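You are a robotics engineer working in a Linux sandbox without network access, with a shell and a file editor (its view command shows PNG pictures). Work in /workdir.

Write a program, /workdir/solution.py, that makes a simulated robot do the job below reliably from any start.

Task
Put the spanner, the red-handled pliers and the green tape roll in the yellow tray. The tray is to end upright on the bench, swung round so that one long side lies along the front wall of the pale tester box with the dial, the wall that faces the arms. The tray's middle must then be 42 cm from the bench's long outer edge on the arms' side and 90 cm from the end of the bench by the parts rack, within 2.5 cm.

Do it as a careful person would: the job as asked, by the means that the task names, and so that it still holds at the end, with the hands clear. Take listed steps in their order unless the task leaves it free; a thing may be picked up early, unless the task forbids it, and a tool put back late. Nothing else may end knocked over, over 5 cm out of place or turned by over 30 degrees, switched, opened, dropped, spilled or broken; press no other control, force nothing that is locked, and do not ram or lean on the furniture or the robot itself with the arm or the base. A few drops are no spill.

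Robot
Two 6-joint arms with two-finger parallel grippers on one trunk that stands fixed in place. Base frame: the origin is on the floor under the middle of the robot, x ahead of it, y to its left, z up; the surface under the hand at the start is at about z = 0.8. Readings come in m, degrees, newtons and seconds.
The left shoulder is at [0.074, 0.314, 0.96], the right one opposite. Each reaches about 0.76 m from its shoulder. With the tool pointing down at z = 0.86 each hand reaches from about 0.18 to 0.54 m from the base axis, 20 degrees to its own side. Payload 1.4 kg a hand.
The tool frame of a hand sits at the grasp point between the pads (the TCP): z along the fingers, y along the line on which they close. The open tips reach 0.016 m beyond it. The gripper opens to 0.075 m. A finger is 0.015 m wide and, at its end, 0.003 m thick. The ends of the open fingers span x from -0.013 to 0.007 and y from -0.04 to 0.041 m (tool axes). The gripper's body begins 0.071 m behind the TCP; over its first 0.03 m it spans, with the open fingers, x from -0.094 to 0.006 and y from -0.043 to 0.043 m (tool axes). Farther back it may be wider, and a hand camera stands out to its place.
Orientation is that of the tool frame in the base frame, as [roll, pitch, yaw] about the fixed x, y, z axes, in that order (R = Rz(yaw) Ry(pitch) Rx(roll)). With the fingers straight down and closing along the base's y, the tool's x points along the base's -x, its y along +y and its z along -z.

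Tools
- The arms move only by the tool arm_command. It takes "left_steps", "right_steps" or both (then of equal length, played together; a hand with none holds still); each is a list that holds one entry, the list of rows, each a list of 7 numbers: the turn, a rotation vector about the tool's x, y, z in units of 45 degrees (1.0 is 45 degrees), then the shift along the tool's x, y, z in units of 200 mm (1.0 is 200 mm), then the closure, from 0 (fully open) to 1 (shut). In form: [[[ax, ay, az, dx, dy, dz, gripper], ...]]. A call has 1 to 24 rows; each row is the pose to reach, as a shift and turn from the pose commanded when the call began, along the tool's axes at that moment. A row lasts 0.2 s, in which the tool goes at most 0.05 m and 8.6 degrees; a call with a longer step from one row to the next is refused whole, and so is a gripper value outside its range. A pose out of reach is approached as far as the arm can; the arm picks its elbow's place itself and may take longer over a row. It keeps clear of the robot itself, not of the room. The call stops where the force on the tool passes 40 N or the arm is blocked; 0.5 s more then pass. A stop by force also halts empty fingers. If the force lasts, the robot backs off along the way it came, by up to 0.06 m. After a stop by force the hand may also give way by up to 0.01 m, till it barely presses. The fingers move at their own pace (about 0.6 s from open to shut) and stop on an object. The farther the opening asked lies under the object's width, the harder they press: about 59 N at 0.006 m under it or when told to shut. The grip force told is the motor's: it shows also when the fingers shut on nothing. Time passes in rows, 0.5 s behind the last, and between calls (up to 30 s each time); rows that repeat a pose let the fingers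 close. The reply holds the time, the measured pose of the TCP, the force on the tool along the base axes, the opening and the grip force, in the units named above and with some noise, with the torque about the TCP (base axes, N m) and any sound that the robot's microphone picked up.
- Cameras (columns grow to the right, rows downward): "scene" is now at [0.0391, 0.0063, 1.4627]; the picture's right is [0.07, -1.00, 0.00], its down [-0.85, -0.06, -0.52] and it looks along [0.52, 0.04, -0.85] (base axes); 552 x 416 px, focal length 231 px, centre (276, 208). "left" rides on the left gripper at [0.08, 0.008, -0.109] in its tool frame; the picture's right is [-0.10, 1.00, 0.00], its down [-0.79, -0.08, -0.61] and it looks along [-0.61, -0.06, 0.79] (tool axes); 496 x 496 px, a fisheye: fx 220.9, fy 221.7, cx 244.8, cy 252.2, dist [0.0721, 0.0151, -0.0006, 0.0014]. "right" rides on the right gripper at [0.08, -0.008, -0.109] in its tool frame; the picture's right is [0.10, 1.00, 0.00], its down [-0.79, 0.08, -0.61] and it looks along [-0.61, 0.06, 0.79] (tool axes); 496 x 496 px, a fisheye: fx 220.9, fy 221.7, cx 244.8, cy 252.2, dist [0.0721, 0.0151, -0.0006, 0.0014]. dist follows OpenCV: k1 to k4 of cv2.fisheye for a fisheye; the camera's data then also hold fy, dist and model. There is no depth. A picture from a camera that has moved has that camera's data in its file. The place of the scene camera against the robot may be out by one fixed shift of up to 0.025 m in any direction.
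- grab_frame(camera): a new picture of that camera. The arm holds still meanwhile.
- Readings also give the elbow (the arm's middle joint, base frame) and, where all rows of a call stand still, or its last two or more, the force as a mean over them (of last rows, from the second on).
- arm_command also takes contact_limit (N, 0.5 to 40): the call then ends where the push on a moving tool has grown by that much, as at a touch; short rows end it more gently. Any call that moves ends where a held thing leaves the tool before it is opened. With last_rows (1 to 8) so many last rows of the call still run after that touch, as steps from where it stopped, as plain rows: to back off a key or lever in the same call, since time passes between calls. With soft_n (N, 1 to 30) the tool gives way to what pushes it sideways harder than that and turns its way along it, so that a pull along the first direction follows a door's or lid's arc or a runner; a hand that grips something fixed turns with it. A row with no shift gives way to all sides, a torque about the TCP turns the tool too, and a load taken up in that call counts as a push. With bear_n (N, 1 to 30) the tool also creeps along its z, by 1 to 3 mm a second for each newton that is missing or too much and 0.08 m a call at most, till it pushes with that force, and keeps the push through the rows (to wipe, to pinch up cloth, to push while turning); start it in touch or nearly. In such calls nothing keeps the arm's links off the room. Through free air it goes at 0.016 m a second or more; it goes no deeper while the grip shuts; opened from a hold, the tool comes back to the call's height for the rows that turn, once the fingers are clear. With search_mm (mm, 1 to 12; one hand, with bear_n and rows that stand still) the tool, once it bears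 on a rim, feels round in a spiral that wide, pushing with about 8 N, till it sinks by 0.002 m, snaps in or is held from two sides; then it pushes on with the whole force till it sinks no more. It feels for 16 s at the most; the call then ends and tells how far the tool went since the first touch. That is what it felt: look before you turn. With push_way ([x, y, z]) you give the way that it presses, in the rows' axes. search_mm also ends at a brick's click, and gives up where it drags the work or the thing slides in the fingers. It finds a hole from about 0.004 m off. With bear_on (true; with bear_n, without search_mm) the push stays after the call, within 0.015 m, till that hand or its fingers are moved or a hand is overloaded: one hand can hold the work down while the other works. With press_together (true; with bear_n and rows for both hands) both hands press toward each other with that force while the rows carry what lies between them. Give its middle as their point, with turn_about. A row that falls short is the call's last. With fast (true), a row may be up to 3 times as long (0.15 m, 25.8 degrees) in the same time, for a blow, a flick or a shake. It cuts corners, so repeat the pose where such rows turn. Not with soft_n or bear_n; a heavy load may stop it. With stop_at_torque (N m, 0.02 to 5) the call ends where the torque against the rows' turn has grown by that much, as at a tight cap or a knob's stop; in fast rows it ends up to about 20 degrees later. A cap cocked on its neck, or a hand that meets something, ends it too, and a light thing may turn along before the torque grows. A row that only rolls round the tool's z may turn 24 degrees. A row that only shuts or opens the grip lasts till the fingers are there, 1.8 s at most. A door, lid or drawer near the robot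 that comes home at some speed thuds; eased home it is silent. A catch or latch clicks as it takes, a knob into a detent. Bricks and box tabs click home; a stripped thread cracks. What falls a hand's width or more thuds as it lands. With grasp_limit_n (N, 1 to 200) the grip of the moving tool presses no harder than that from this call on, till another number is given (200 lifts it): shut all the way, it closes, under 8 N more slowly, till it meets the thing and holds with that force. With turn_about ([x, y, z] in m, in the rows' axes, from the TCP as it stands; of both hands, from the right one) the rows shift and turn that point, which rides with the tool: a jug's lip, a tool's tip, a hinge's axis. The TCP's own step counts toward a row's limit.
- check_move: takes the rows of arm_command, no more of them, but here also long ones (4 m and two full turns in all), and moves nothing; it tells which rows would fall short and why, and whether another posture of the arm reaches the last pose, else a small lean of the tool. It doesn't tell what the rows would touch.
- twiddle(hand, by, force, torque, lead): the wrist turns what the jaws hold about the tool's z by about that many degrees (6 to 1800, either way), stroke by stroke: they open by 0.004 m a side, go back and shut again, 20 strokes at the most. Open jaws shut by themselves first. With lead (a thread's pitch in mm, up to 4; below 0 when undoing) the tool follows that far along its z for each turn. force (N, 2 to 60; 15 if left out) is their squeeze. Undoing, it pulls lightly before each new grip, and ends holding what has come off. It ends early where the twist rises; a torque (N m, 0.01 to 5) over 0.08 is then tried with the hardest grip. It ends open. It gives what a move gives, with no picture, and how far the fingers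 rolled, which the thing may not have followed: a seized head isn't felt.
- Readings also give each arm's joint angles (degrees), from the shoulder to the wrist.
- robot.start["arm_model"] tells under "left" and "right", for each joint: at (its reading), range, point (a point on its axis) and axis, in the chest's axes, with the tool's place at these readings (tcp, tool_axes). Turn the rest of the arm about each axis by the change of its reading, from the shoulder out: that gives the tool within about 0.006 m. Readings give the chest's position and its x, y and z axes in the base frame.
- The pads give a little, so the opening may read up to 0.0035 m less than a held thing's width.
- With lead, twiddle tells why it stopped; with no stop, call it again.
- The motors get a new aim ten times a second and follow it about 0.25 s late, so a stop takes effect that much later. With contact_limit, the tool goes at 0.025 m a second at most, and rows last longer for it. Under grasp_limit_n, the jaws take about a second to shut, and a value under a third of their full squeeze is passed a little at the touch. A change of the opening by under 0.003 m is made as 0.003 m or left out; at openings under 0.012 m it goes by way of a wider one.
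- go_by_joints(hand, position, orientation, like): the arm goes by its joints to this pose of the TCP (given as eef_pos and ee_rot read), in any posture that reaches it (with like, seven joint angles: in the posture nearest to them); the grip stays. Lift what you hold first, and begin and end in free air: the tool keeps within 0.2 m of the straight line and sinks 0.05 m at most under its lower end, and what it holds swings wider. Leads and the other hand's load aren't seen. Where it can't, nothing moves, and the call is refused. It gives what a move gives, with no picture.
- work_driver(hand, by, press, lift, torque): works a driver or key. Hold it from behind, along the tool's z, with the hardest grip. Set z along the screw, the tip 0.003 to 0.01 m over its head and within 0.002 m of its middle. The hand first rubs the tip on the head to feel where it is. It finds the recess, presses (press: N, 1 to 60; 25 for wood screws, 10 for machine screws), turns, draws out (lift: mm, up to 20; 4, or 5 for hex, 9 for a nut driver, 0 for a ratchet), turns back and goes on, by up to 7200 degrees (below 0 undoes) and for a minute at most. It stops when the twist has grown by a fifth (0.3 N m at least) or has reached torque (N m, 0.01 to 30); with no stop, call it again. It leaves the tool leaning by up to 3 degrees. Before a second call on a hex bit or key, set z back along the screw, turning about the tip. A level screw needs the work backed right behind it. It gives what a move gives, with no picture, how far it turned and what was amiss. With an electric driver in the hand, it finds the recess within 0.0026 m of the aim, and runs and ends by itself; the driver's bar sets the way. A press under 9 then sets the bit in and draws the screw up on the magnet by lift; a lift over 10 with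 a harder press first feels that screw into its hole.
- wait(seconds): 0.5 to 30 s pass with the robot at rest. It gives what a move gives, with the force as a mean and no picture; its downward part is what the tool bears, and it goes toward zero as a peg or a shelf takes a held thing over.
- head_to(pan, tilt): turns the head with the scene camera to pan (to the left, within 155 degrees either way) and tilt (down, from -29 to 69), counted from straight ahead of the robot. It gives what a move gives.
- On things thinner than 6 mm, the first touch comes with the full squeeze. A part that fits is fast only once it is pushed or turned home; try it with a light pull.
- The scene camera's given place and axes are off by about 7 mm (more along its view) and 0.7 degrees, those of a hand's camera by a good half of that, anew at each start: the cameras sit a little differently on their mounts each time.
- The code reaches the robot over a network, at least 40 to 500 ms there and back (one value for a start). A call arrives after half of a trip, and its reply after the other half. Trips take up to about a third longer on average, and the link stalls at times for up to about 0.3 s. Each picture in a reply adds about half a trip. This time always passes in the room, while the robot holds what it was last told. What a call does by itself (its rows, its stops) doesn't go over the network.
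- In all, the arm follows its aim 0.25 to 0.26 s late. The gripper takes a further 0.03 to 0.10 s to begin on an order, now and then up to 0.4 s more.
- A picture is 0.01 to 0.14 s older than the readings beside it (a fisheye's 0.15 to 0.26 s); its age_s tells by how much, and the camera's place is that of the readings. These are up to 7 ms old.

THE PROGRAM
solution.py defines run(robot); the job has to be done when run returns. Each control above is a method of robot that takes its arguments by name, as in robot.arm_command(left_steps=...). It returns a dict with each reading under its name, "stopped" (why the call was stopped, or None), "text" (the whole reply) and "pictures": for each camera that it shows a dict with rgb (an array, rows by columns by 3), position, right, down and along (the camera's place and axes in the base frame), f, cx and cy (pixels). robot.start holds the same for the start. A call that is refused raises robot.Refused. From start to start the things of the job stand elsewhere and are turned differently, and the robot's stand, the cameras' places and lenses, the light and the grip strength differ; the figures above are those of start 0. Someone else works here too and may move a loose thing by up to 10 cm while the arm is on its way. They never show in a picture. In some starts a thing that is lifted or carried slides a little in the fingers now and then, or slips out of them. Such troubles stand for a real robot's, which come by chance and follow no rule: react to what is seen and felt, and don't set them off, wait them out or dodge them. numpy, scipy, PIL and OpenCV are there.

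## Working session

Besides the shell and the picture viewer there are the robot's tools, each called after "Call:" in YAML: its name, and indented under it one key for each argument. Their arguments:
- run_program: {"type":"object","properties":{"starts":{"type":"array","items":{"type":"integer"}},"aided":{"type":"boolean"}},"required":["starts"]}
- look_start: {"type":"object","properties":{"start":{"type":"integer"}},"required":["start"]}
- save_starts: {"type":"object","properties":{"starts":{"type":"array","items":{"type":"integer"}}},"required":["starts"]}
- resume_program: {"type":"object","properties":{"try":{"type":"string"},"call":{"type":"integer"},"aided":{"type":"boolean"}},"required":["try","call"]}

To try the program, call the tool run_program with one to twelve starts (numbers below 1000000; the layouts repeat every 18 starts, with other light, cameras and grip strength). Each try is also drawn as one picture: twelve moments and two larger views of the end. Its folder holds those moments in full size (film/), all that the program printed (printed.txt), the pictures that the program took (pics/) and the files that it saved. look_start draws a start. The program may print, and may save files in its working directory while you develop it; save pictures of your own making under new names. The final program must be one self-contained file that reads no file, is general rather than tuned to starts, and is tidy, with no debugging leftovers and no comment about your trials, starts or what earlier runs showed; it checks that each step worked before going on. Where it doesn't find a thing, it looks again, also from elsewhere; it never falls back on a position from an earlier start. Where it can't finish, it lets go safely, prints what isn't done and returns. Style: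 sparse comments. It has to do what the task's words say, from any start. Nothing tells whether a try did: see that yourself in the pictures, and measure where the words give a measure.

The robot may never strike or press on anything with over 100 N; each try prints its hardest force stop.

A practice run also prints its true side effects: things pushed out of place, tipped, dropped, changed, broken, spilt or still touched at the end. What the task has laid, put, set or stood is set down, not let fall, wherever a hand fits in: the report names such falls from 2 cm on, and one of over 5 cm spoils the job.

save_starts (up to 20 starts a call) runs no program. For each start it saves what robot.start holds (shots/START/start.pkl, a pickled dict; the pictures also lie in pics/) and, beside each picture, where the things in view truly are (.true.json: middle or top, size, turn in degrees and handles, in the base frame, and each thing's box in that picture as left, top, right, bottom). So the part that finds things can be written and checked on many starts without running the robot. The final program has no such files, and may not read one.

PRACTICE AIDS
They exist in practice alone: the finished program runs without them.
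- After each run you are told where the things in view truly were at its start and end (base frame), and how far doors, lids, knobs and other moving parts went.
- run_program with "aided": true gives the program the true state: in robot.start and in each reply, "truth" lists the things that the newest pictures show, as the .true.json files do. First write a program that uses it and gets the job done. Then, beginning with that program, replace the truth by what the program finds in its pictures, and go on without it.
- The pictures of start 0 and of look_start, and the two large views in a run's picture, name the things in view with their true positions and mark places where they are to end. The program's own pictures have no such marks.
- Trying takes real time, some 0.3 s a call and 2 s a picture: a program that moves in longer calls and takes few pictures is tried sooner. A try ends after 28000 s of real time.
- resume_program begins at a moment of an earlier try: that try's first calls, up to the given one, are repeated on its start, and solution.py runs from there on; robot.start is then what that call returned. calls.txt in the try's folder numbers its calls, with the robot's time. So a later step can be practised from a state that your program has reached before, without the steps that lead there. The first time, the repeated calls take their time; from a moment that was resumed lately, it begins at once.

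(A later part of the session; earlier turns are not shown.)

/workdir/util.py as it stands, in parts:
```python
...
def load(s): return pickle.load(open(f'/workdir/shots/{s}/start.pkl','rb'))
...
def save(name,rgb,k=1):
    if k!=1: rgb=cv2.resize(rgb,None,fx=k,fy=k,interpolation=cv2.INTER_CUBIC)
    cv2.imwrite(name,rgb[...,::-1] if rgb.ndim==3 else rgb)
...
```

View /workdir/v/a.png

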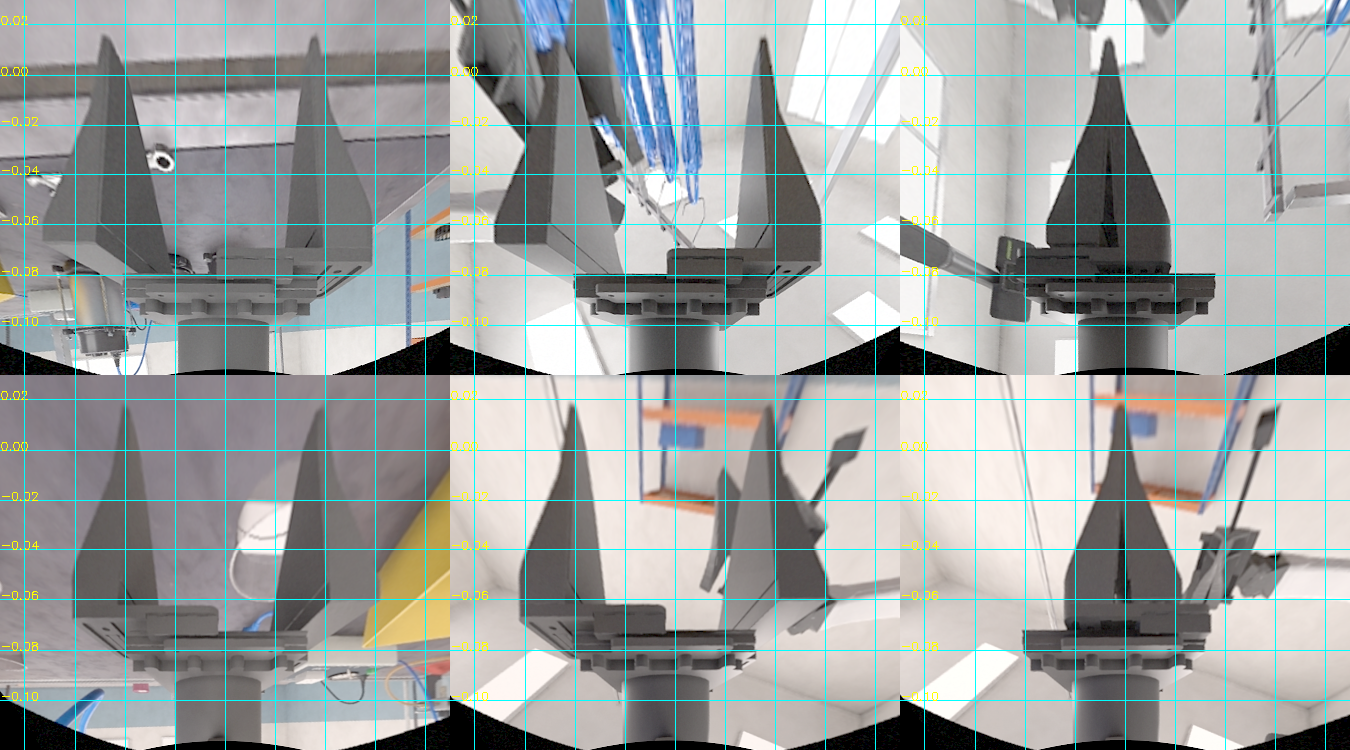

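```bash
cd /workdir; mkdir -p src; cat > src/kin0.py <<'E'
import pickle
import cv2
import numpy as np
from scipy.spatial.transform import Rotation

SIDE = {"left": 1.0, "right": -1.0}
UPPER, FORE, ELBOW_BEND, WRIST = 0.264, 0.2523, np.radians(13.76), 0.074
WRIST_IN_TOOL = np.array([-0.044, 0.0, -0.1663])
rad = np.radians

def turn(axis, angle):
    c, s = np.cos(angle), np.sin(angle)
    i, j = (axis + 1) % 3, (axis + 2) % 3
    R = np.zeros(np.shape(angle) + (3, 3))
    R[..., axis, axis] = 1
    R[..., i, i], R[..., i, j], R[..., j, i], R[..., j, j] = c, -s, s, c
    return R

def shoulder(hand):
    return np.array([0.06, 0.3 * SIDE[hand], 0.96])

def forward(hand, q):
    az, a, b, c, d, e = np.moveaxis(np.asarray(q, float), -1, 0)
    fore, pitch = a + b - ELBOW_BEND, a + b + c
    r = 0.02 + UPPER * np.sin(a) + FORE * np.sin(fore) + WRIST * np.sin(pitch)
    h = UPPER * np.cos(a) + FORE * np.cos(fore) + WRIST * np.cos(pitch)
    R = turn(2, az) @ turn(1, pitch) @ turn(0, d) @ turn(2, e)
    return shoulder(hand) + np.stack([r * np.cos(az), r * np.sin(az), h], -1) - R @ WRIST_IN_TOOL, R

def inverse(hand, p, R):
    w = p + R @ WRIST_IN_TOOL - shoulder(hand)
    az = np.arctan2(w[..., 1], w[..., 0])
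    M = turn(2, -az) @ R
    pitch = np.arctan2(M[..., 0, 2], M[..., 2, 2]) % (2 * np.pi)
    d, e = -np.arcsin(np.clip(M[..., 1, 2], -1, 1)), np.arctan2(M[..., 1, 0], M[..., 1, 1])
    r = np.hypot(w[..., 0], w[..., 1]) - 0.02 - WRIST * np.sin(pitch)
    h = w[..., 2] - WRIST * np.cos(pitch)
    span = np.hypot(r, h)
    bend = np.arccos(np.clip((span**2 - UPPER**2 - FORE**2) / (2 * UPPER * FORE), -1, 1))
    a = np.arctan2(r, h) - np.arctan2(FORE * np.sin(bend), UPPER + FORE * np.cos(bend))
    b = bend + ELBOW_BEND
    q = np.stack([az, a, b, pitch - a - b, d, e], -1)
    slack = np.minimum.reduce([UPPER + FORE - span, 0.2 * (rad(88) - abs(q[..., 3])), 0.2 * (rad(85) - abs(d)),
                               0.2 * (rad(118) - abs(e)), 0.2 * (rad(165) - b)])
    return q, slack

def grip_axes(yaw, pitch=0.0, roll=0.0):
    return turn(2, yaw) @ turn(0, roll) @ turn(1, np.pi - np.asarray(pitch))

class Mover:
    def __init__(self, robot):
        self.robot, self.now = robot, robot.start
        self.closure = {"left": 0.0, "right": 0.0}
        self.log=[]
    def pose(self, hand):
        return np.array(self.now[hand + "_eef_pos"]), Rotation.from_euler("xyz", self.now[hand + "_ee_rot"], degrees=True).as_matrix()
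    def joints(self, hand):
        return inverse(hand, *self.pose(hand))[0]
    def follow(self, paths, step=0.035, **options):
        cost = 0
        for p, R in paths.values():
            swing = Rotation.from_matrix(R[:-1].transpose(0, 2, 1) @ R[1:]).magnitude()
            cost = np.maximum(cost, np.maximum(np.linalg.norm(np.diff(p, axis=0), axis=1) / step, swing / rad(7)))
        along = np.r_[0, np.cumsum(cost + 1e-6)]
        n = int(np.ceil(along[-1] * 1.25)) + 1
        t = np.linspace(0, 1, n + 1)
        ease = t - 0.22 * np.sin(2 * np.pi * t) / (2 * np.pi)
        at = np.interp(ease * along[-1], along, np.arange(len(along)))
        i = np.minimum(at.astype(int), len(along) - 2)
        f = (at - i)[:, None]
        rows = {}
        for hand, (p, R) in paths.items():
            a, b = Rotation.from_matrix(R[i]), Rotation.from_matrix(R[i + 1])
            rows[hand] = p[i] + f * (p[i + 1] - p[i]), a * Rotation.from_rotvec(f * (a.inv() * b).as_rotvec())
        for k in range(0, n, 24):
            call = {}
            for hand, (p, R) in rows.items():
                back = R[k].inv()
                block = np.c_[(back * R[k + 1:k + 25]).as_rotvec() / rad(45), back.apply(p[k + 1:k + 25] - p[k]) / 0.2]
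                call[hand + "_steps"] = [[row + [self.closure[hand]] for row in block.tolist()]]
            self.now = self.robot.arm_command(**call, **options)
            for l in self.now['text'].split('\n'):
                if 'reach' in l or 'stop' in l or 'sound' in l or 'hear' in l: print('   !',l)
            if self.now["stopped"]:
                print('   stopped',self.now['stopped'])
                return False
        return True
    def swing(self, goals, **options):
        paths = {}
        for hand, vias in goals.items():
            q = np.array([self.joints(hand)] + list(vias))
            t = np.linspace(0, len(q) - 1, 61)
            paths[hand] = forward(hand, np.stack([np.interp(t, np.arange(len(q)), c) for c in q.T], -1))
        return self.follow(paths, **options)
    def line(self, hand, p, R=None, **options):
        p0, R0 = self.pose(hand)
        return self.follow({hand: (np.array([p0, p]), np.array([R0, R0 if R is None else R]))}, **options)
    def shot(self, cam, tag):
        r = self.robot.grab_frame(camera=cam)
        self.log.append(dict(tag=tag, cam=cam, pic=r['pictures'][cam], now={k:v for k,v in self.now.items() if k not in('pictures','text','arm_model')}, truth=r.get('truth')))

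def lean_to_reach(hand, p, R, margin=0.008):
    out = np.arctan2(*(p - shoulder(hand))[1::-1])
    leans = turn(2, out) @ turn(1, -rad(np.arange(0, 80, 1.0))) @ turn(2, -out) @ R
    q, slack = inverse(hand, p, leans)
    k = np.argmax(np.minimum(slack, margin))
    return q[k], leans[k]

def folded(hand, outward):
    return rad([outward * SIDE[hand], -30, 104, 83, 0, 0])

def park(m):
    goals = {}
    for hand in SIDE:
        p, R = m.pose(hand)
        up = lean_to_reach(hand, p + [0, 0, 0.08], R)[0]
        inward = up.copy()
        if hand == 'right':
            inward[0] = rad(30)
            goals[hand] = [up, inward, folded(hand, -30), folded(hand, 50)]
        else:
            goals[hand] = [up, up, folded(hand, 30), folded(hand, 70)]
    m.swing(goals)
E
cat src/kin0.py > solution.py; cat >> solution.py <<'E'

def run(robot):
    m = Mover(robot)
    park(m)
    for pan, tilt in ((0, 55), (25, 48), (-20, 52)):
        robot.head_to(pan=pan, tilt=tilt); m.shot('scene', f'pan{pan}')
    robot.head_to(pan=0, tilt=55)
    T = {t['name']: t for e in m.log for t in e['truth']}
    tray = np.array(T['parts tray']['centre'])
    def above(hand, p, yaw, z, tag):
        p = np.array([p[0], p[1], z]); q, R = lean_to_reach(hand, p, grip_axes(yaw))
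        m.swing({hand: [q]}); print(tag, 'err', (m.pose(hand)[0] - p).round(4), np.degrees(q).round())
        m.line(hand, p, R); print(tag, 'err', (m.pose(hand)[0] - p).round(4), np.degrees(Rotation.from_matrix(R.T @ m.pose(hand)[1]).as_rotvec()).round(1))
        if tag: robot.wait(seconds=0.5); m.shot(hand, tag)
    def traylook(hand):
        out = tray - shoulder(hand); az = np.arctan2(out[1], out[0])
        m.swing({hand: [folded(hand, -30)]})
        above(hand, tray - 0.13 * np.array([np.cos(az), np.sin(az), 0]), az, 0.97, 'tray')
    traylook('left')
    for name in ('spanner', 'pliers'):
        t = T[name]; yaw = rad((t['yaw'] + 90) % 180 - 90)
        above('left', t['centre'], yaw, 0.95, '')
        above('left', t['centre'], yaw, 0.92, name + '_hi')
        if name == 'spanner': above('left', t['centre'], yaw, 0.855, name + '_lo')
        above('left', t['centre'], yaw, 0.95, '')
    m.swing({'left': [folded('left', 0), folded('left', 70)]})
    traylook('right')
    c = np.array(T['insulating tape']['centre']) + [0, 0.03, 0]
    above('right', c, rad(10), 0.96, '')
    above('right', c, rad(10), 0.92, 'tape_hi')
    pickle.dump(m.log, open('log.pkl', 'wb'))
E
python3 - <<'E'
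exec(open('/workdir/src/kin0.py').read())
import sys; sys.path.insert(0,'/workdir')
from util import *
for s in (0,10):
  d=load(s)
  class R: start=d
  m=Mover(R)
  for h in SIDE:
    q,sl=inverse(h,*m.pose(h)); print(np.degrees(q).round(1),sl,d[h+'_joint angles'],forward(h,q)[0])
print(forward('right',folded('right',0))[0])
E
```

```text
[46.  25.5 91.8 62.3 -0.4 45.6] 0.08966483681051991 [-46.0, 25.5, 0.0, 91.8, 62.3, 90.5, -45.6] [0.2794 0.5744 0.8992]
[ 0.2 52.3 50.9 76.6 -0.3 -0.2] 0.026826150605701204 [0.2, 52.4, 0.0, 50.9, 76.6, 89.7, -0.2] [ 0.4981 -0.2976  0.8833]
[-0.3 26.4 92.8 60.6 -0.4  0.2] 0.09550322562133823 [0.3, 26.5, 0.0, 92.8, 60.7, 90.4, -0.2] [0.3971 0.2998 0.8886]
[11.9 26.1 93.5 59.6 -0.7 11.7] 0.09908756250411899 [11.9, 26.1, 0.0, 93.5, 59.6, 89.4, 11.8] [ 0.3894 -0.2194  0.8873]
[ 0.22041518 -0.3         1.07547487]
```

Call:
run_program:
  starts: [16]
  aided: true

```text
start 16: the program ran to its end; ended at 65 s after 46 calls; force stops 0; side effects: none; picture: runs/004_start16/film.png
truly, at the start (base frame, m): spanner middle [0.349, 0.384, 0.804], turned 12.0 degrees; parts tray middle [0.47, 0.07, 0.845], turned -65.0 degrees; pliers middle [0.457, 0.283, 0.808], turned 177.0 degrees; insulating tape middle [0.314, -0.157, 0.809], turned 125.0 degrees; bench end top [0.82, 0.32, 0.8], turned -90.0 degrees; long bolt middle [0.395, -0.302, 0.893], turned -95.0 degrees; long bolt middle [0.387, -0.395, 0.893], turned -95.0 degrees; pump cord middle [0.49, -0.368, 1.02]; tub at the bench end middle [0.54, -0.17, 0.821], turned -90.0 degrees; finished motor middle [0.344, -0.345, 0.875], turned -95.0 degrees; motor cover middle [0.344, -0.345, 0.996], turned -95.0 degrees; long bolt middle [0.363, -0.425, 0.893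], turned -82.0 degrees; long bolt middle [0.573, 0.253, 0.898], turned -90.0 degrees; long bolt middle [0.573, 0.347, 0.898], turned -90.0 degrees; long bolt middle [0.302, -0.294, 0.893], turned -95.0 degrees; long bolt middle [0.294, -0.387, 0.893], turned -95.0 degrees
truly, at the end (base frame, m): spanner middle [0.349, 0.384, 0.804], turned 12.0 degrees; parts tray middle [0.393, 0.065, 0.845], turned -65.0 degrees; pliers middle [0.457, 0.283, 0.808], turned 177.0 degrees; insulating tape middle [0.314, -0.157, 0.809], turned 125.0 degrees; bench end top [0.82, 0.32, 0.8], turned -90.0 degrees; long bolt middle [0.302, -0.294, 0.893], turned -95.0 degrees; long bolt middle [0.395, -0.302, 0.893], turned -95.0 degrees; finished motor middle [0.344, -0.345, 0.875], turned -95.0 degrees; motor cover middle [0.344, -0.345, 0.996], turned -95.0 degrees; tub at the bench end middle [0.54, -0.17, 0.821], turned -90.0 degrees; long bolt middle [0.294, -0.387, 0.893], turned -95.0 degrees; pump cord middle [0.488, -0.36, 1.02]; long bolt middle [0.27, -0.438, 0.893], turned -82.0 degrees; finished motor middle [0.323, -0.478, 0.875], turned -82.0 degrees; motor cover middle [0.323, -0.478, 0.996], turned -82.0 degrees; waiting motor's plug middle [0.732, -0.14, 0.812], turned -91.0 degrees
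tray err [0.0001 0.0012 0.0025] [-29.  25.  76.  79.  -0.   0.]
tray err [ 0.0016 -0.0003  0.0005] [-0.  -0.2 -0.1]
 err [ 0.0018 -0.0004 -0.0065] [16. 16. 93. 71.  0.  4.]
 err [0.     0.0014 0.0013] [ 0.1 -0.4 -0.1]
spanner_hi err [-0.0017  0.      0.0058] [16. 17. 98. 64.  0.  4.]
spanner_hi err [-0.0013 -0.0002 -0.0014] [0.1 0.3 0.1]
spanner_lo err [0.0024 0.0011 0.0013] [ 16.  22. 108.  50.   0.   4.]
spanner_lo err [-0.0001 -0.0001 -0.0007] [0.1 0.  0.1]
 err [ 0.0001 -0.0012 -0.007 ] [16. 16. 93. 71.  0.  4.]
 err [0.     0.     0.0007] [-0.  -0.1 -0.3]
 err [-0.0024  0.0009  0.0031] [-3. 40. 57. 83.  0.  0.]
 err [ 0.0011 -0.0002  0.0016] [-0.3 -0.1  0.1]
pliers_hi err [ 0.001  -0.0002  0.0024] [-3. 40. 64. 76.  0.  0.]
pliers_hi err [-0.0013  0.0005 -0.0017] [ 0.   0.7 -0.1]
 err [-0.0004  0.0001 -0.0079] [-3. 40. 57. 83.  0.  0.]
 err [ 0.0009 -0.001   0.0027] [0.1 0.  0.1]
tray err [-0.0008 -0.0034  0.0049] [42. 43. 47. 85. -0.  0.]
tray err [-0.0003  0.0007 -0.0024] [-0.   0.1 -0.2]
 err [ 0.0011  0.0023 -0.0045] [31. 17. 90. 73.  0. 21.]
 err [0.0009 0.0007 0.0003] [ 0.1 -0.1  0.1]
tape_hi err [-0.0007  0.001   0.0043] [31. 18. 98. 65.  0. 21.]
tape_hi err [-0.001  -0.0011  0.0006] [-0.2 -0.3  0.2]
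```

View /workdir/runs/004_start16/film.png

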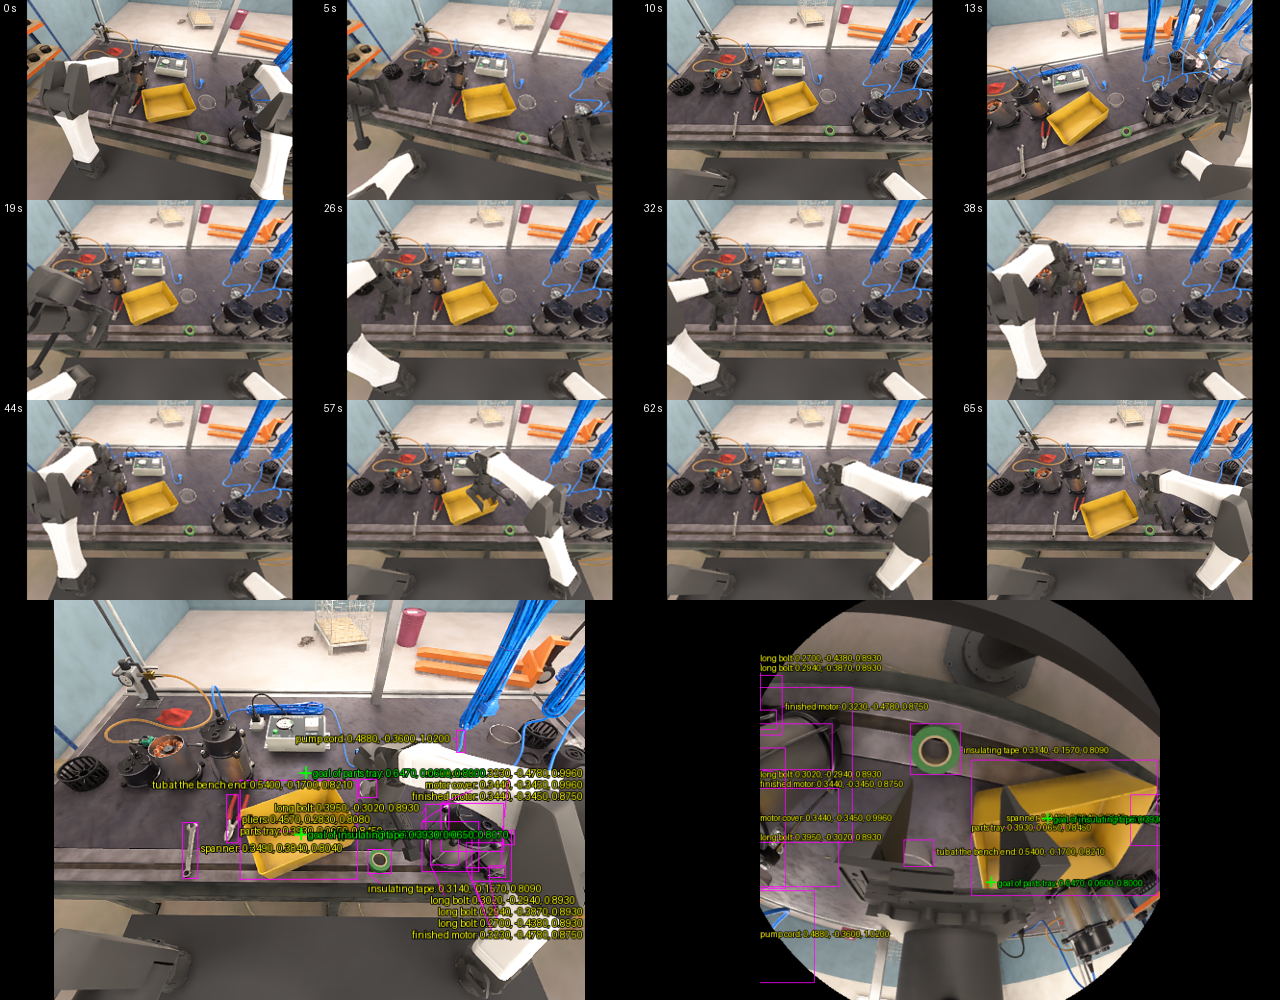

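```bash
cd /workdir; python3 -c "
from util import *
L=pickle.load(open('runs/004_start16/log.pkl','rb'))
for e in L:
    print(e['tag'],e['now']['time_s'],[t['centre'] for t in e['truth'] if t['name']=='parts tray'])
a=np.hstack([e['pic']['rgb'] for e in L[:3]]); b=np.hstack([cv2.resize(e['pic']['rgb'],(276,276),interpolation=cv2.INTER_AREA) for e in L[3:9]])
save('v/a.png',np.vstack([a,b]))
"
```

```text
pan0 8.8 [[0.47, 0.07, 0.845]]
pan25 8.8 [[0.47, 0.07, 0.845]]
pan-20 8.8 [[0.47, 0.07, 0.845]]
tray 22.2 [[0.47, 0.07, 0.845]]
spanner_hi 29.2 [[0.47, 0.07, 0.845]]
spanner_lo 32.7 [[0.47, 0.07, 0.845]]
pliers_hi 41.4 [[0.47, 0.07, 0.845]]
tray 58.0 [[0.47, 0.07, 0.845]]
tape_hi 64.2 [[0.393, 0.065, 0.845]]
```

View /workdir/v/a.png

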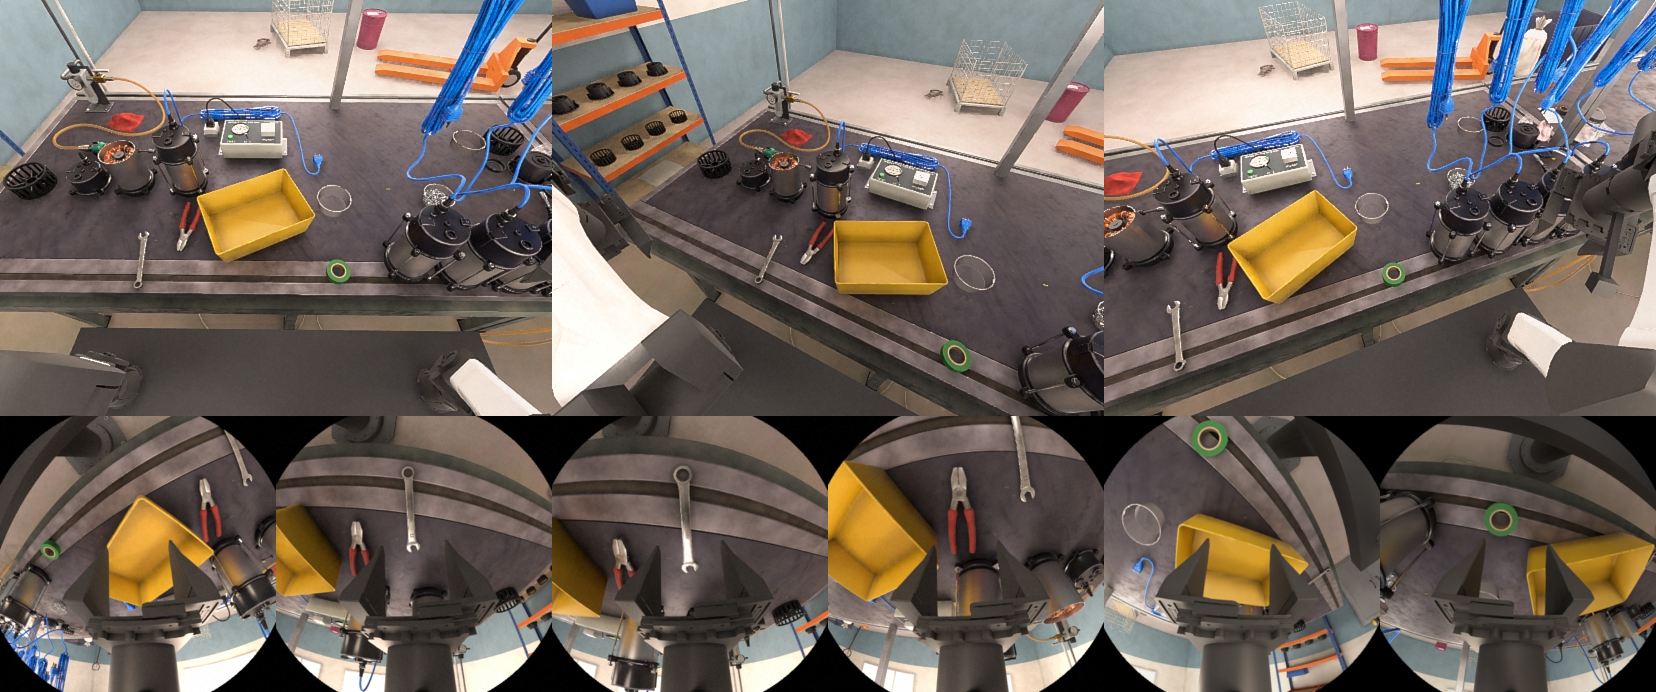

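Call:
run_program:
  starts: [0,1,2,6,8,9,10,12,13,14,15,17]
  aided: true

```text
start 0: the program ran to its end; ended at 75 s after 46 calls; force stops 0; side effects: none; picture: runs/005_start0/film.png
truly, at the start (base frame, m): spanner middle [0.414, 0.453, 0.804], turned -80.0 degrees; parts tray middle [0.52, 0.02, 0.845], turned -65.0 degrees; pliers middle [0.374, 0.277, 0.808], turned 3.0 degrees; insulating tape middle [0.399, -0.208, 0.809], turned -28.0 degrees; bench end top [0.87, 0.27, 0.8], turned -90.0 degrees; long bolt middle [0.418, -0.347, 0.893], turned -86.0 degrees; tub at the bench end middle [0.59, -0.22, 0.821], turned -90.0 degrees; finished motor middle [0.375, -0.397, 0.875], turned -86.0 degrees; pump cord middle [0.525, -0.402, 1.021]; long bolt middle [0.325, -0.354, 0.893], turned -86.0 degrees; motor cover middle [0.375, -0.397, 0.996], turned -86.0 degrees; long bolt middle [0.32, -0.488, 0.893], turned -82.0 degrees; finished motor middle [0.373, -0.528, 0.875], turned -82.0 degrees; motor cover middle [0.373, -0.528, 0.996], turned -82.0 degrees; screw tub middle [0.611, -0.558, 0.817], turned -90.0 degrees; pump cord middle [0.554, -0.567, 0.987]
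truly, at the end (base frame, m): spanner middle [0.414, 0.453, 0.804], turned -80.0 degrees; parts tray middle [0.52, 0.02, 0.845], turned -65.0 degrees; pliers middle [0.374, 0.277, 0.808], turned 3.0 degrees; insulating tape middle [0.399, -0.208, 0.809], turned -28.0 degrees; long bolt middle [0.418, -0.347, 0.893], turned -86.0 degrees; long bolt middle [0.325, -0.354, 0.893], turned -86.0 degrees; tub at the bench end middle [0.59, -0.22, 0.821], turned -90.0 degrees; finished motor middle [0.375, -0.397, 0.875], turned -86.0 degrees; motor cover middle [0.375, -0.397, 0.996], turned -86.0 degrees; pump cord middle [0.525, -0.402, 1.021]; motor cover middle [0.373, -0.528, 0.996], turned -82.0 degrees; waiting motor's plug middle [0.782, -0.19, 0.812], turned -91.0 degrees; long bolt middle [0.333, -0.581, 0.893], turned -82.0 degrees; pump cord middle [0.554, -0.567, 0.987]; long bolt middle [0.321, -0.604, 0.893], turned -93.0 degrees; long bolt middle [0.623, 0.203, 0.898], turned -90.0 degrees
tray err [-0.0036  0.0001  0.0024] [-31.  41.  51.  85.   0.   0.]
tray err [ 0.002  -0.0001 -0.0008] [-0.2 -0.4 -0. ]
 err [ 0.0012 -0.0011 -0.0054] [17. 24. 83. 74.  0. 97.]
 err [ 0.0014 -0.0004 -0.0018] [-0.   0.   0.1]
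spanner_hi err [0.0013 0.     0.0041] [17. 24. 89. 67.  0. 97.]
spanner_hi err [-0.0006  0.0007  0.0014] [-0.6 -0.2 -0.1]
spanner_lo err [0.     0.0011 0.0008] [17. 28. 98. 54.  0. 97.]
spanner_lo err [0.     0.0001 0.0001] [ 0.1 -0.1  0.1]
 err [-0.003  -0.0013 -0.0123] [17. 24. 83. 74.  0. 97.]
 err [ 0.0007  0.0006 -0.0003] [0.2 0.4 0.2]
 err [0.0032 0.     0.0046] [-3. 19. 89. 72. -0. -6.]
 err [ 0.0003 -0.0005  0.0019] [-0.  -0.3 -0.2]
pliers_hi err [ 0.0003 -0.0001  0.0052] [-3. 20. 95. 65. -0. -6.]
pliers_hi err [-0.0003  0.0002 -0.0008] [-0.1  0.   0. ]
 err [-0.0033  0.     -0.0089] [-3. 19. 89. 72. -0. -6.]
 err [ 0.0004 -0.0005  0.0001] [ 0.1  0.2 -0. ]
tray err [0.0006 0.0017 0.0036] [35. 45. 44. 85.  0.  0.]
tray err [-0.0014 -0.0001 -0.0027] [-0.   0.4 -0.2]
 err [ 0.0016  0.0027 -0.0041] [19. 30. 71. 79.  0.  9.]
 err [-0.0006  0.     -0.0001] [ 0.1 -0.2 -0.1]
tape_hi err [-0.0002  0.0004  0.0044] [19. 30. 80. 70.  0.  9.]
tape_hi err [-0.0011 -0.0004  0.0021] [-0.1 -0.2  0.2]

start 1: the program ran to its end; ended at 69 s after 46 calls; force stops 0; side effects: none; picture: runs/005_start1/film.png
truly, at the start (base frame, m): spanner middle [0.401, 0.405, 0.804], turned 175.0 degrees; parts tray middle [0.52, 0.02, 0.845], turned -65.0 degrees; pliers middle [0.373, 0.254, 0.808], turned 14.0 degrees; insulating tape middle [0.476, -0.227, 0.809], turned -149.0 degrees; bench end top [0.87, 0.27, 0.8], turned -90.0 degrees; long bolt middle [0.418, -0.347, 0.893], turned -86.0 degrees; tub at the bench end middle [0.59, -0.22, 0.821], turned -90.0 degrees; finished motor middle [0.375, -0.397, 0.875], turned -86.0 degrees; long bolt middle [0.425, -0.44, 0.893], turned -86.0 degrees; pump cord middle [0.525, -0.402, 1.021]; long bolt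 middle [0.325, -0.354, 0.893], turned -86.0 degrees; motor cover middle [0.375, -0.397, 0.996], turned -86.0 degrees; long bolt middle [0.32, -0.488, 0.893], turned -82.0 degrees; finished motor middle [0.373, -0.528, 0.875], turned -82.0 degrees; motor cover middle [0.373, -0.528, 0.996], turned -82.0 degrees; pump cord middle [0.554, -0.567, 0.987]
truly, at the end (base frame, m): spanner middle [0.401, 0.405, 0.804], turned 175.0 degrees; parts tray middle [0.52, 0.02, 0.845], turned -65.0 degrees; pliers middle [0.373, 0.254, 0.808], turned 14.0 degrees; insulating tape middle [0.476, -0.227, 0.809], turned -149.0 degrees; bench end top [0.87, 0.27, 0.8], turned -90.0 degrees; tub at the bench end middle [0.59, -0.22, 0.821], turned -90.0 degrees; long bolt middle [0.418, -0.347, 0.893], turned -86.0 degrees; long bolt middle [0.325, -0.354, 0.893], turned -86.0 degrees; finished motor middle [0.375, -0.397, 0.875], turned -86.0 degrees; motor cover middle [0.375, -0.397, 0.996], turned -86.0 degrees; pump cord middle [0.525, -0.402, 1.021]; long bolt middle [0.332, -0.447, 0.893], turned -86.0 degrees; waiting motor's plug middle [0.782, -0.19, 0.812], turned -91.0 degrees; long bolt middle [0.32, -0.488, 0.893], turned -82.0 degrees; finished motor middle [0.373, -0.528, 0.875], turned -82.0 degrees; motor cover middle [0.373, -0.528, 0.996], turned -82.0 degrees
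tray err [0.0013 0.0031 0.0003] [-31.  41.  51.  85.   0.   0.]
tray err [ 0.0011 -0.0012  0.0004] [ 0.1 -0.1  0.2]
 err [-0.0011 -0.0011 -0.0034] [15. 28. 76. 76.  0. 20.]
 err [-0.0007 -0.001  -0.0026] [0.2 0.6 0.1]
spanner_hi err [0.0001 0.0008 0.0046] [15. 29. 82. 69.  0. 20.]
spanner_hi err [-0.0002  0.0003 -0.0009] [-0.2 -0.3  0.1]
spanner_lo err [0.0032 0.0002 0.0083] [15. 32. 92. 56.  0. 20.]
spanner_lo err [ 0.0004  0.0004 -0.0017] [-0.   0.   0.1]
 err [-0.0029 -0.0021 -0.0112] [15. 28. 76. 76.  0. 20.]
 err [0.0006 0.0004 0.0007] [ 0.  -0.1  0. ]
 err [0.0022 0.0034 0.0024] [ -6.  19.  89.  72.  -0. -20.]
 err [-0.0003 -0.0014  0.0003] [-0.1 -0.1 -0.2]
pliers_hi err [ 0.0008 -0.0002  0.004 ] [ -6.  20.  95.  65.  -0. -20.]
pliers_hi err [ 0.0004 -0.0002  0.001 ] [ 0.1 -0.4 -0.1]
 err [-0.0015  0.0005 -0.0056] [ -6.  19.  89.  72.  -0. -20.]
 err [ 0.0008 -0.0001 -0.0006] [-0.1  0.4  0.3]
tray err [0.0115 0.014  0.004 ] [35. 45. 44. 85.  0.  0.]
tray err [ 0.0025  0.0043 -0.0099] [-0.1 -0.6 -0.6]
   ! right hand out of reach, approached as far as the arm can: row 3 (row 3: joint 4 at its end (1 is at the shoulder); short by 0.018 m and 3.0 degrees)
 err [-0.0338  0.1005  0.001 ] [14. 45. 47. 84. -0.  4.]
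 err [-0.003  -0.0038  0.0039] [ 1.  -0.8 -0.1]
tape_hi err [-0.0005 -0.0034  0.0046] [14. 50. 47. 83.  0.  4.]
tape_hi err [ 0.0017 -0.0011 -0.0022] [ 0.  -0.7  0.3]

start 2: the program ran to its end; ended at 81 s after 46 calls; force stops 0; side effects: none; picture: runs/005_start2/film.png
truly, at the start (base frame, m): spanner middle [0.43, 0.353, 0.804], turned 143.0 degrees; parts tray middle [0.47, -0.03, 0.845], turned -65.0 degrees; pliers middle [0.38, 0.201, 0.808], turned -2.0 degrees; insulating tape middle [0.407, -0.27, 0.809], turned 43.0 degrees; long bolt middle [0.368, -0.397, 0.893], turned -86.0 degrees; long bolt middle [0.275, -0.404, 0.893], turned -86.0 degrees; finished motor middle [0.325, -0.447, 0.875], turned -86.0 degrees; tub at the bench end middle [0.54, -0.27, 0.821], turned -90.0 degrees; motor cover middle [0.325, -0.447, 0.996], turned -86.0 degrees; long bolt middle [0.573, 0.247, 0.898], turned -90.0 degrees; pump cord middle [0.475, -0.452, 1.021]; long bolt middle [0.573, 0.153, 0.898], turned -90.0 degrees; open motor middle [0.62, 0.38, 0.875], turned -90.0 degrees; waiting motor middle [0.62, 0.2, 0.875], turned -90.0 degrees; motor cover middle [0.62, 0.2, 0.996], turned -90.0 degrees; long bolt middle [0.667, 0.153, 0.898], turned -90.0 degrees
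truly, at the end (base frame, m): spanner middle [0.43, 0.353, 0.804], turned 143.0 degrees; parts tray middle [0.47, -0.03, 0.845], turned -65.0 degrees; pliers middle [0.38, 0.201, 0.808], turned -2.0 degrees; insulating tape middle [0.407, -0.27, 0.809], turned 43.0 degrees; long bolt middle [0.368, -0.397, 0.893], turned -86.0 degrees; tub at the bench end middle [0.54, -0.27, 0.821], turned -90.0 degrees; long bolt middle [0.275, -0.404, 0.893], turned -86.0 degrees; finished motor middle [0.325, -0.447, 0.875], turned -86.0 degrees; motor cover middle [0.325, -0.447, 0.996], turned -86.0 degrees; pump cord middle [0.475, -0.452, 1.021]; waiting motor's plug middle [0.732, -0.24, 0.812], turned -91.0 degrees; motor cover middle [0.323, -0.578, 0.996], turned -82.0 degrees; pump cord middle [0.504, -0.617, 0.987]; long bolt middle [0.283, -0.631, 0.893], turned -82.0 degrees; screw tub middle [0.561, -0.608, 0.817], turned -90.0 degrees; cord hank middle [0.576, -0.467, 1.262], turned -90.0 degrees
tray err [-0.      0.0067  0.0023] [-39.  38.  55.  84.   0.  -0.]
tray err [ 0.0022 -0.0026  0.0006] [ 0.  -0.4  0.1]
 err [-0.0008 -0.0029 -0.004 ] [ 4. 30. 73. 77.  0. 41.]
 err [-0.0007 -0.0004 -0.0016] [0.2 0.6 0.3]
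spanner_hi err [ 0.0017 -0.0003  0.0035] [ 4. 31. 79. 70.  0. 41.]
spanner_hi err [0.0014 0.0005 0.0007] [-0.2 -0.4 -0.1]
spanner_lo err [0.0009 0.0005 0.0039] [ 4. 34. 89. 57.  0. 41.]
spanner_lo err [-0.0006  0.0004 -0.0019] [ 0.3  0.1 -0.3]
 err [-0.0016  0.0001 -0.0106] [ 4. 30. 73. 77.  0. 41.]
 err [-0.0005 -0.0006  0.002 ] [-0.2 -0.1  0.1]
 err [0.0012 0.0008 0.004 ] [-15.  24.  83.  74.  -0. -13.]
 err [-0.0003 -0.0008 -0.0009] [ 0.1 -0.2  0. ]
pliers_hi err [ 0.0021 -0.0013  0.006 ] [-15.  24.  89.  67.  -0. -13.]
pliers_hi err [-0.0023  0.0002 -0.0015] [-0.2  0.3  0. ]
 err [ 0.0011 -0.0006 -0.004 ] [-15.  24.  83.  74.  -0. -13.]
 err [-0.0003  0.0006 -0.0032] [-0.3  0.6 -0.2]
tray err [-0.0006 -0.0032 -0.0009] [33. 30. 68. 81. -0. -0.]
tray err [0.0009 0.0012 0.0002] [-0.2  0.  -0. ]
 err [ 0.0022  0.0051 -0.0053] [10. 28. 74. 78. -0. -0.]
 err [ 0.0003 -0.0005 -0.0004] [ 0.1 -0.4  0.1]
tape_hi err [-0.0004 -0.0008  0.0061] [10. 28. 83. 69. -0. -0.]
tape_hi err [-0.0003 -0.0004  0.0009] [-0.1 -0.4 -0.2]

start 6: the program ran to its end; ended at 73 s after 46 calls; force stops 0; side effects: none; picture: runs/005_start6/film.png
truly, at the start (base frame, m): spanner middle [0.449, 0.426, 0.804], turned -133.0 degrees; parts tray middle [0.47, -0.03, 0.845], turned -65.0 degrees; pliers middle [0.351, 0.208, 0.808], turned -179.0 degrees; insulating tape middle [0.378, -0.3, 0.809], turned 132.0 degrees; bench end top [0.82, 0.22, 0.8], turned -90.0 degrees; long bolt middle [0.368, -0.397, 0.893], turned -86.0 degrees; long bolt middle [0.275, -0.404, 0.893], turned -86.0 degrees; tub at the bench end middle [0.54, -0.27, 0.821], turned -90.0 degrees; finished motor middle [0.325, -0.447, 0.875], turned -86.0 degrees; long bolt middle [0.573,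 0.247, 0.898], turned -90.0 degrees; motor cover middle [0.325, -0.447, 0.996], turned -86.0 degrees; pump cord middle [0.475, -0.452, 1.021]; long bolt middle [0.573, 0.153, 0.898], turned -90.0 degrees; open motor middle [0.62, 0.38, 0.875], turned -90.0 degrees; waiting motor middle [0.62, 0.2, 0.875], turned -90.0 degrees; motor cover middle [0.62, 0.2, 0.996], turned -90.0 degrees
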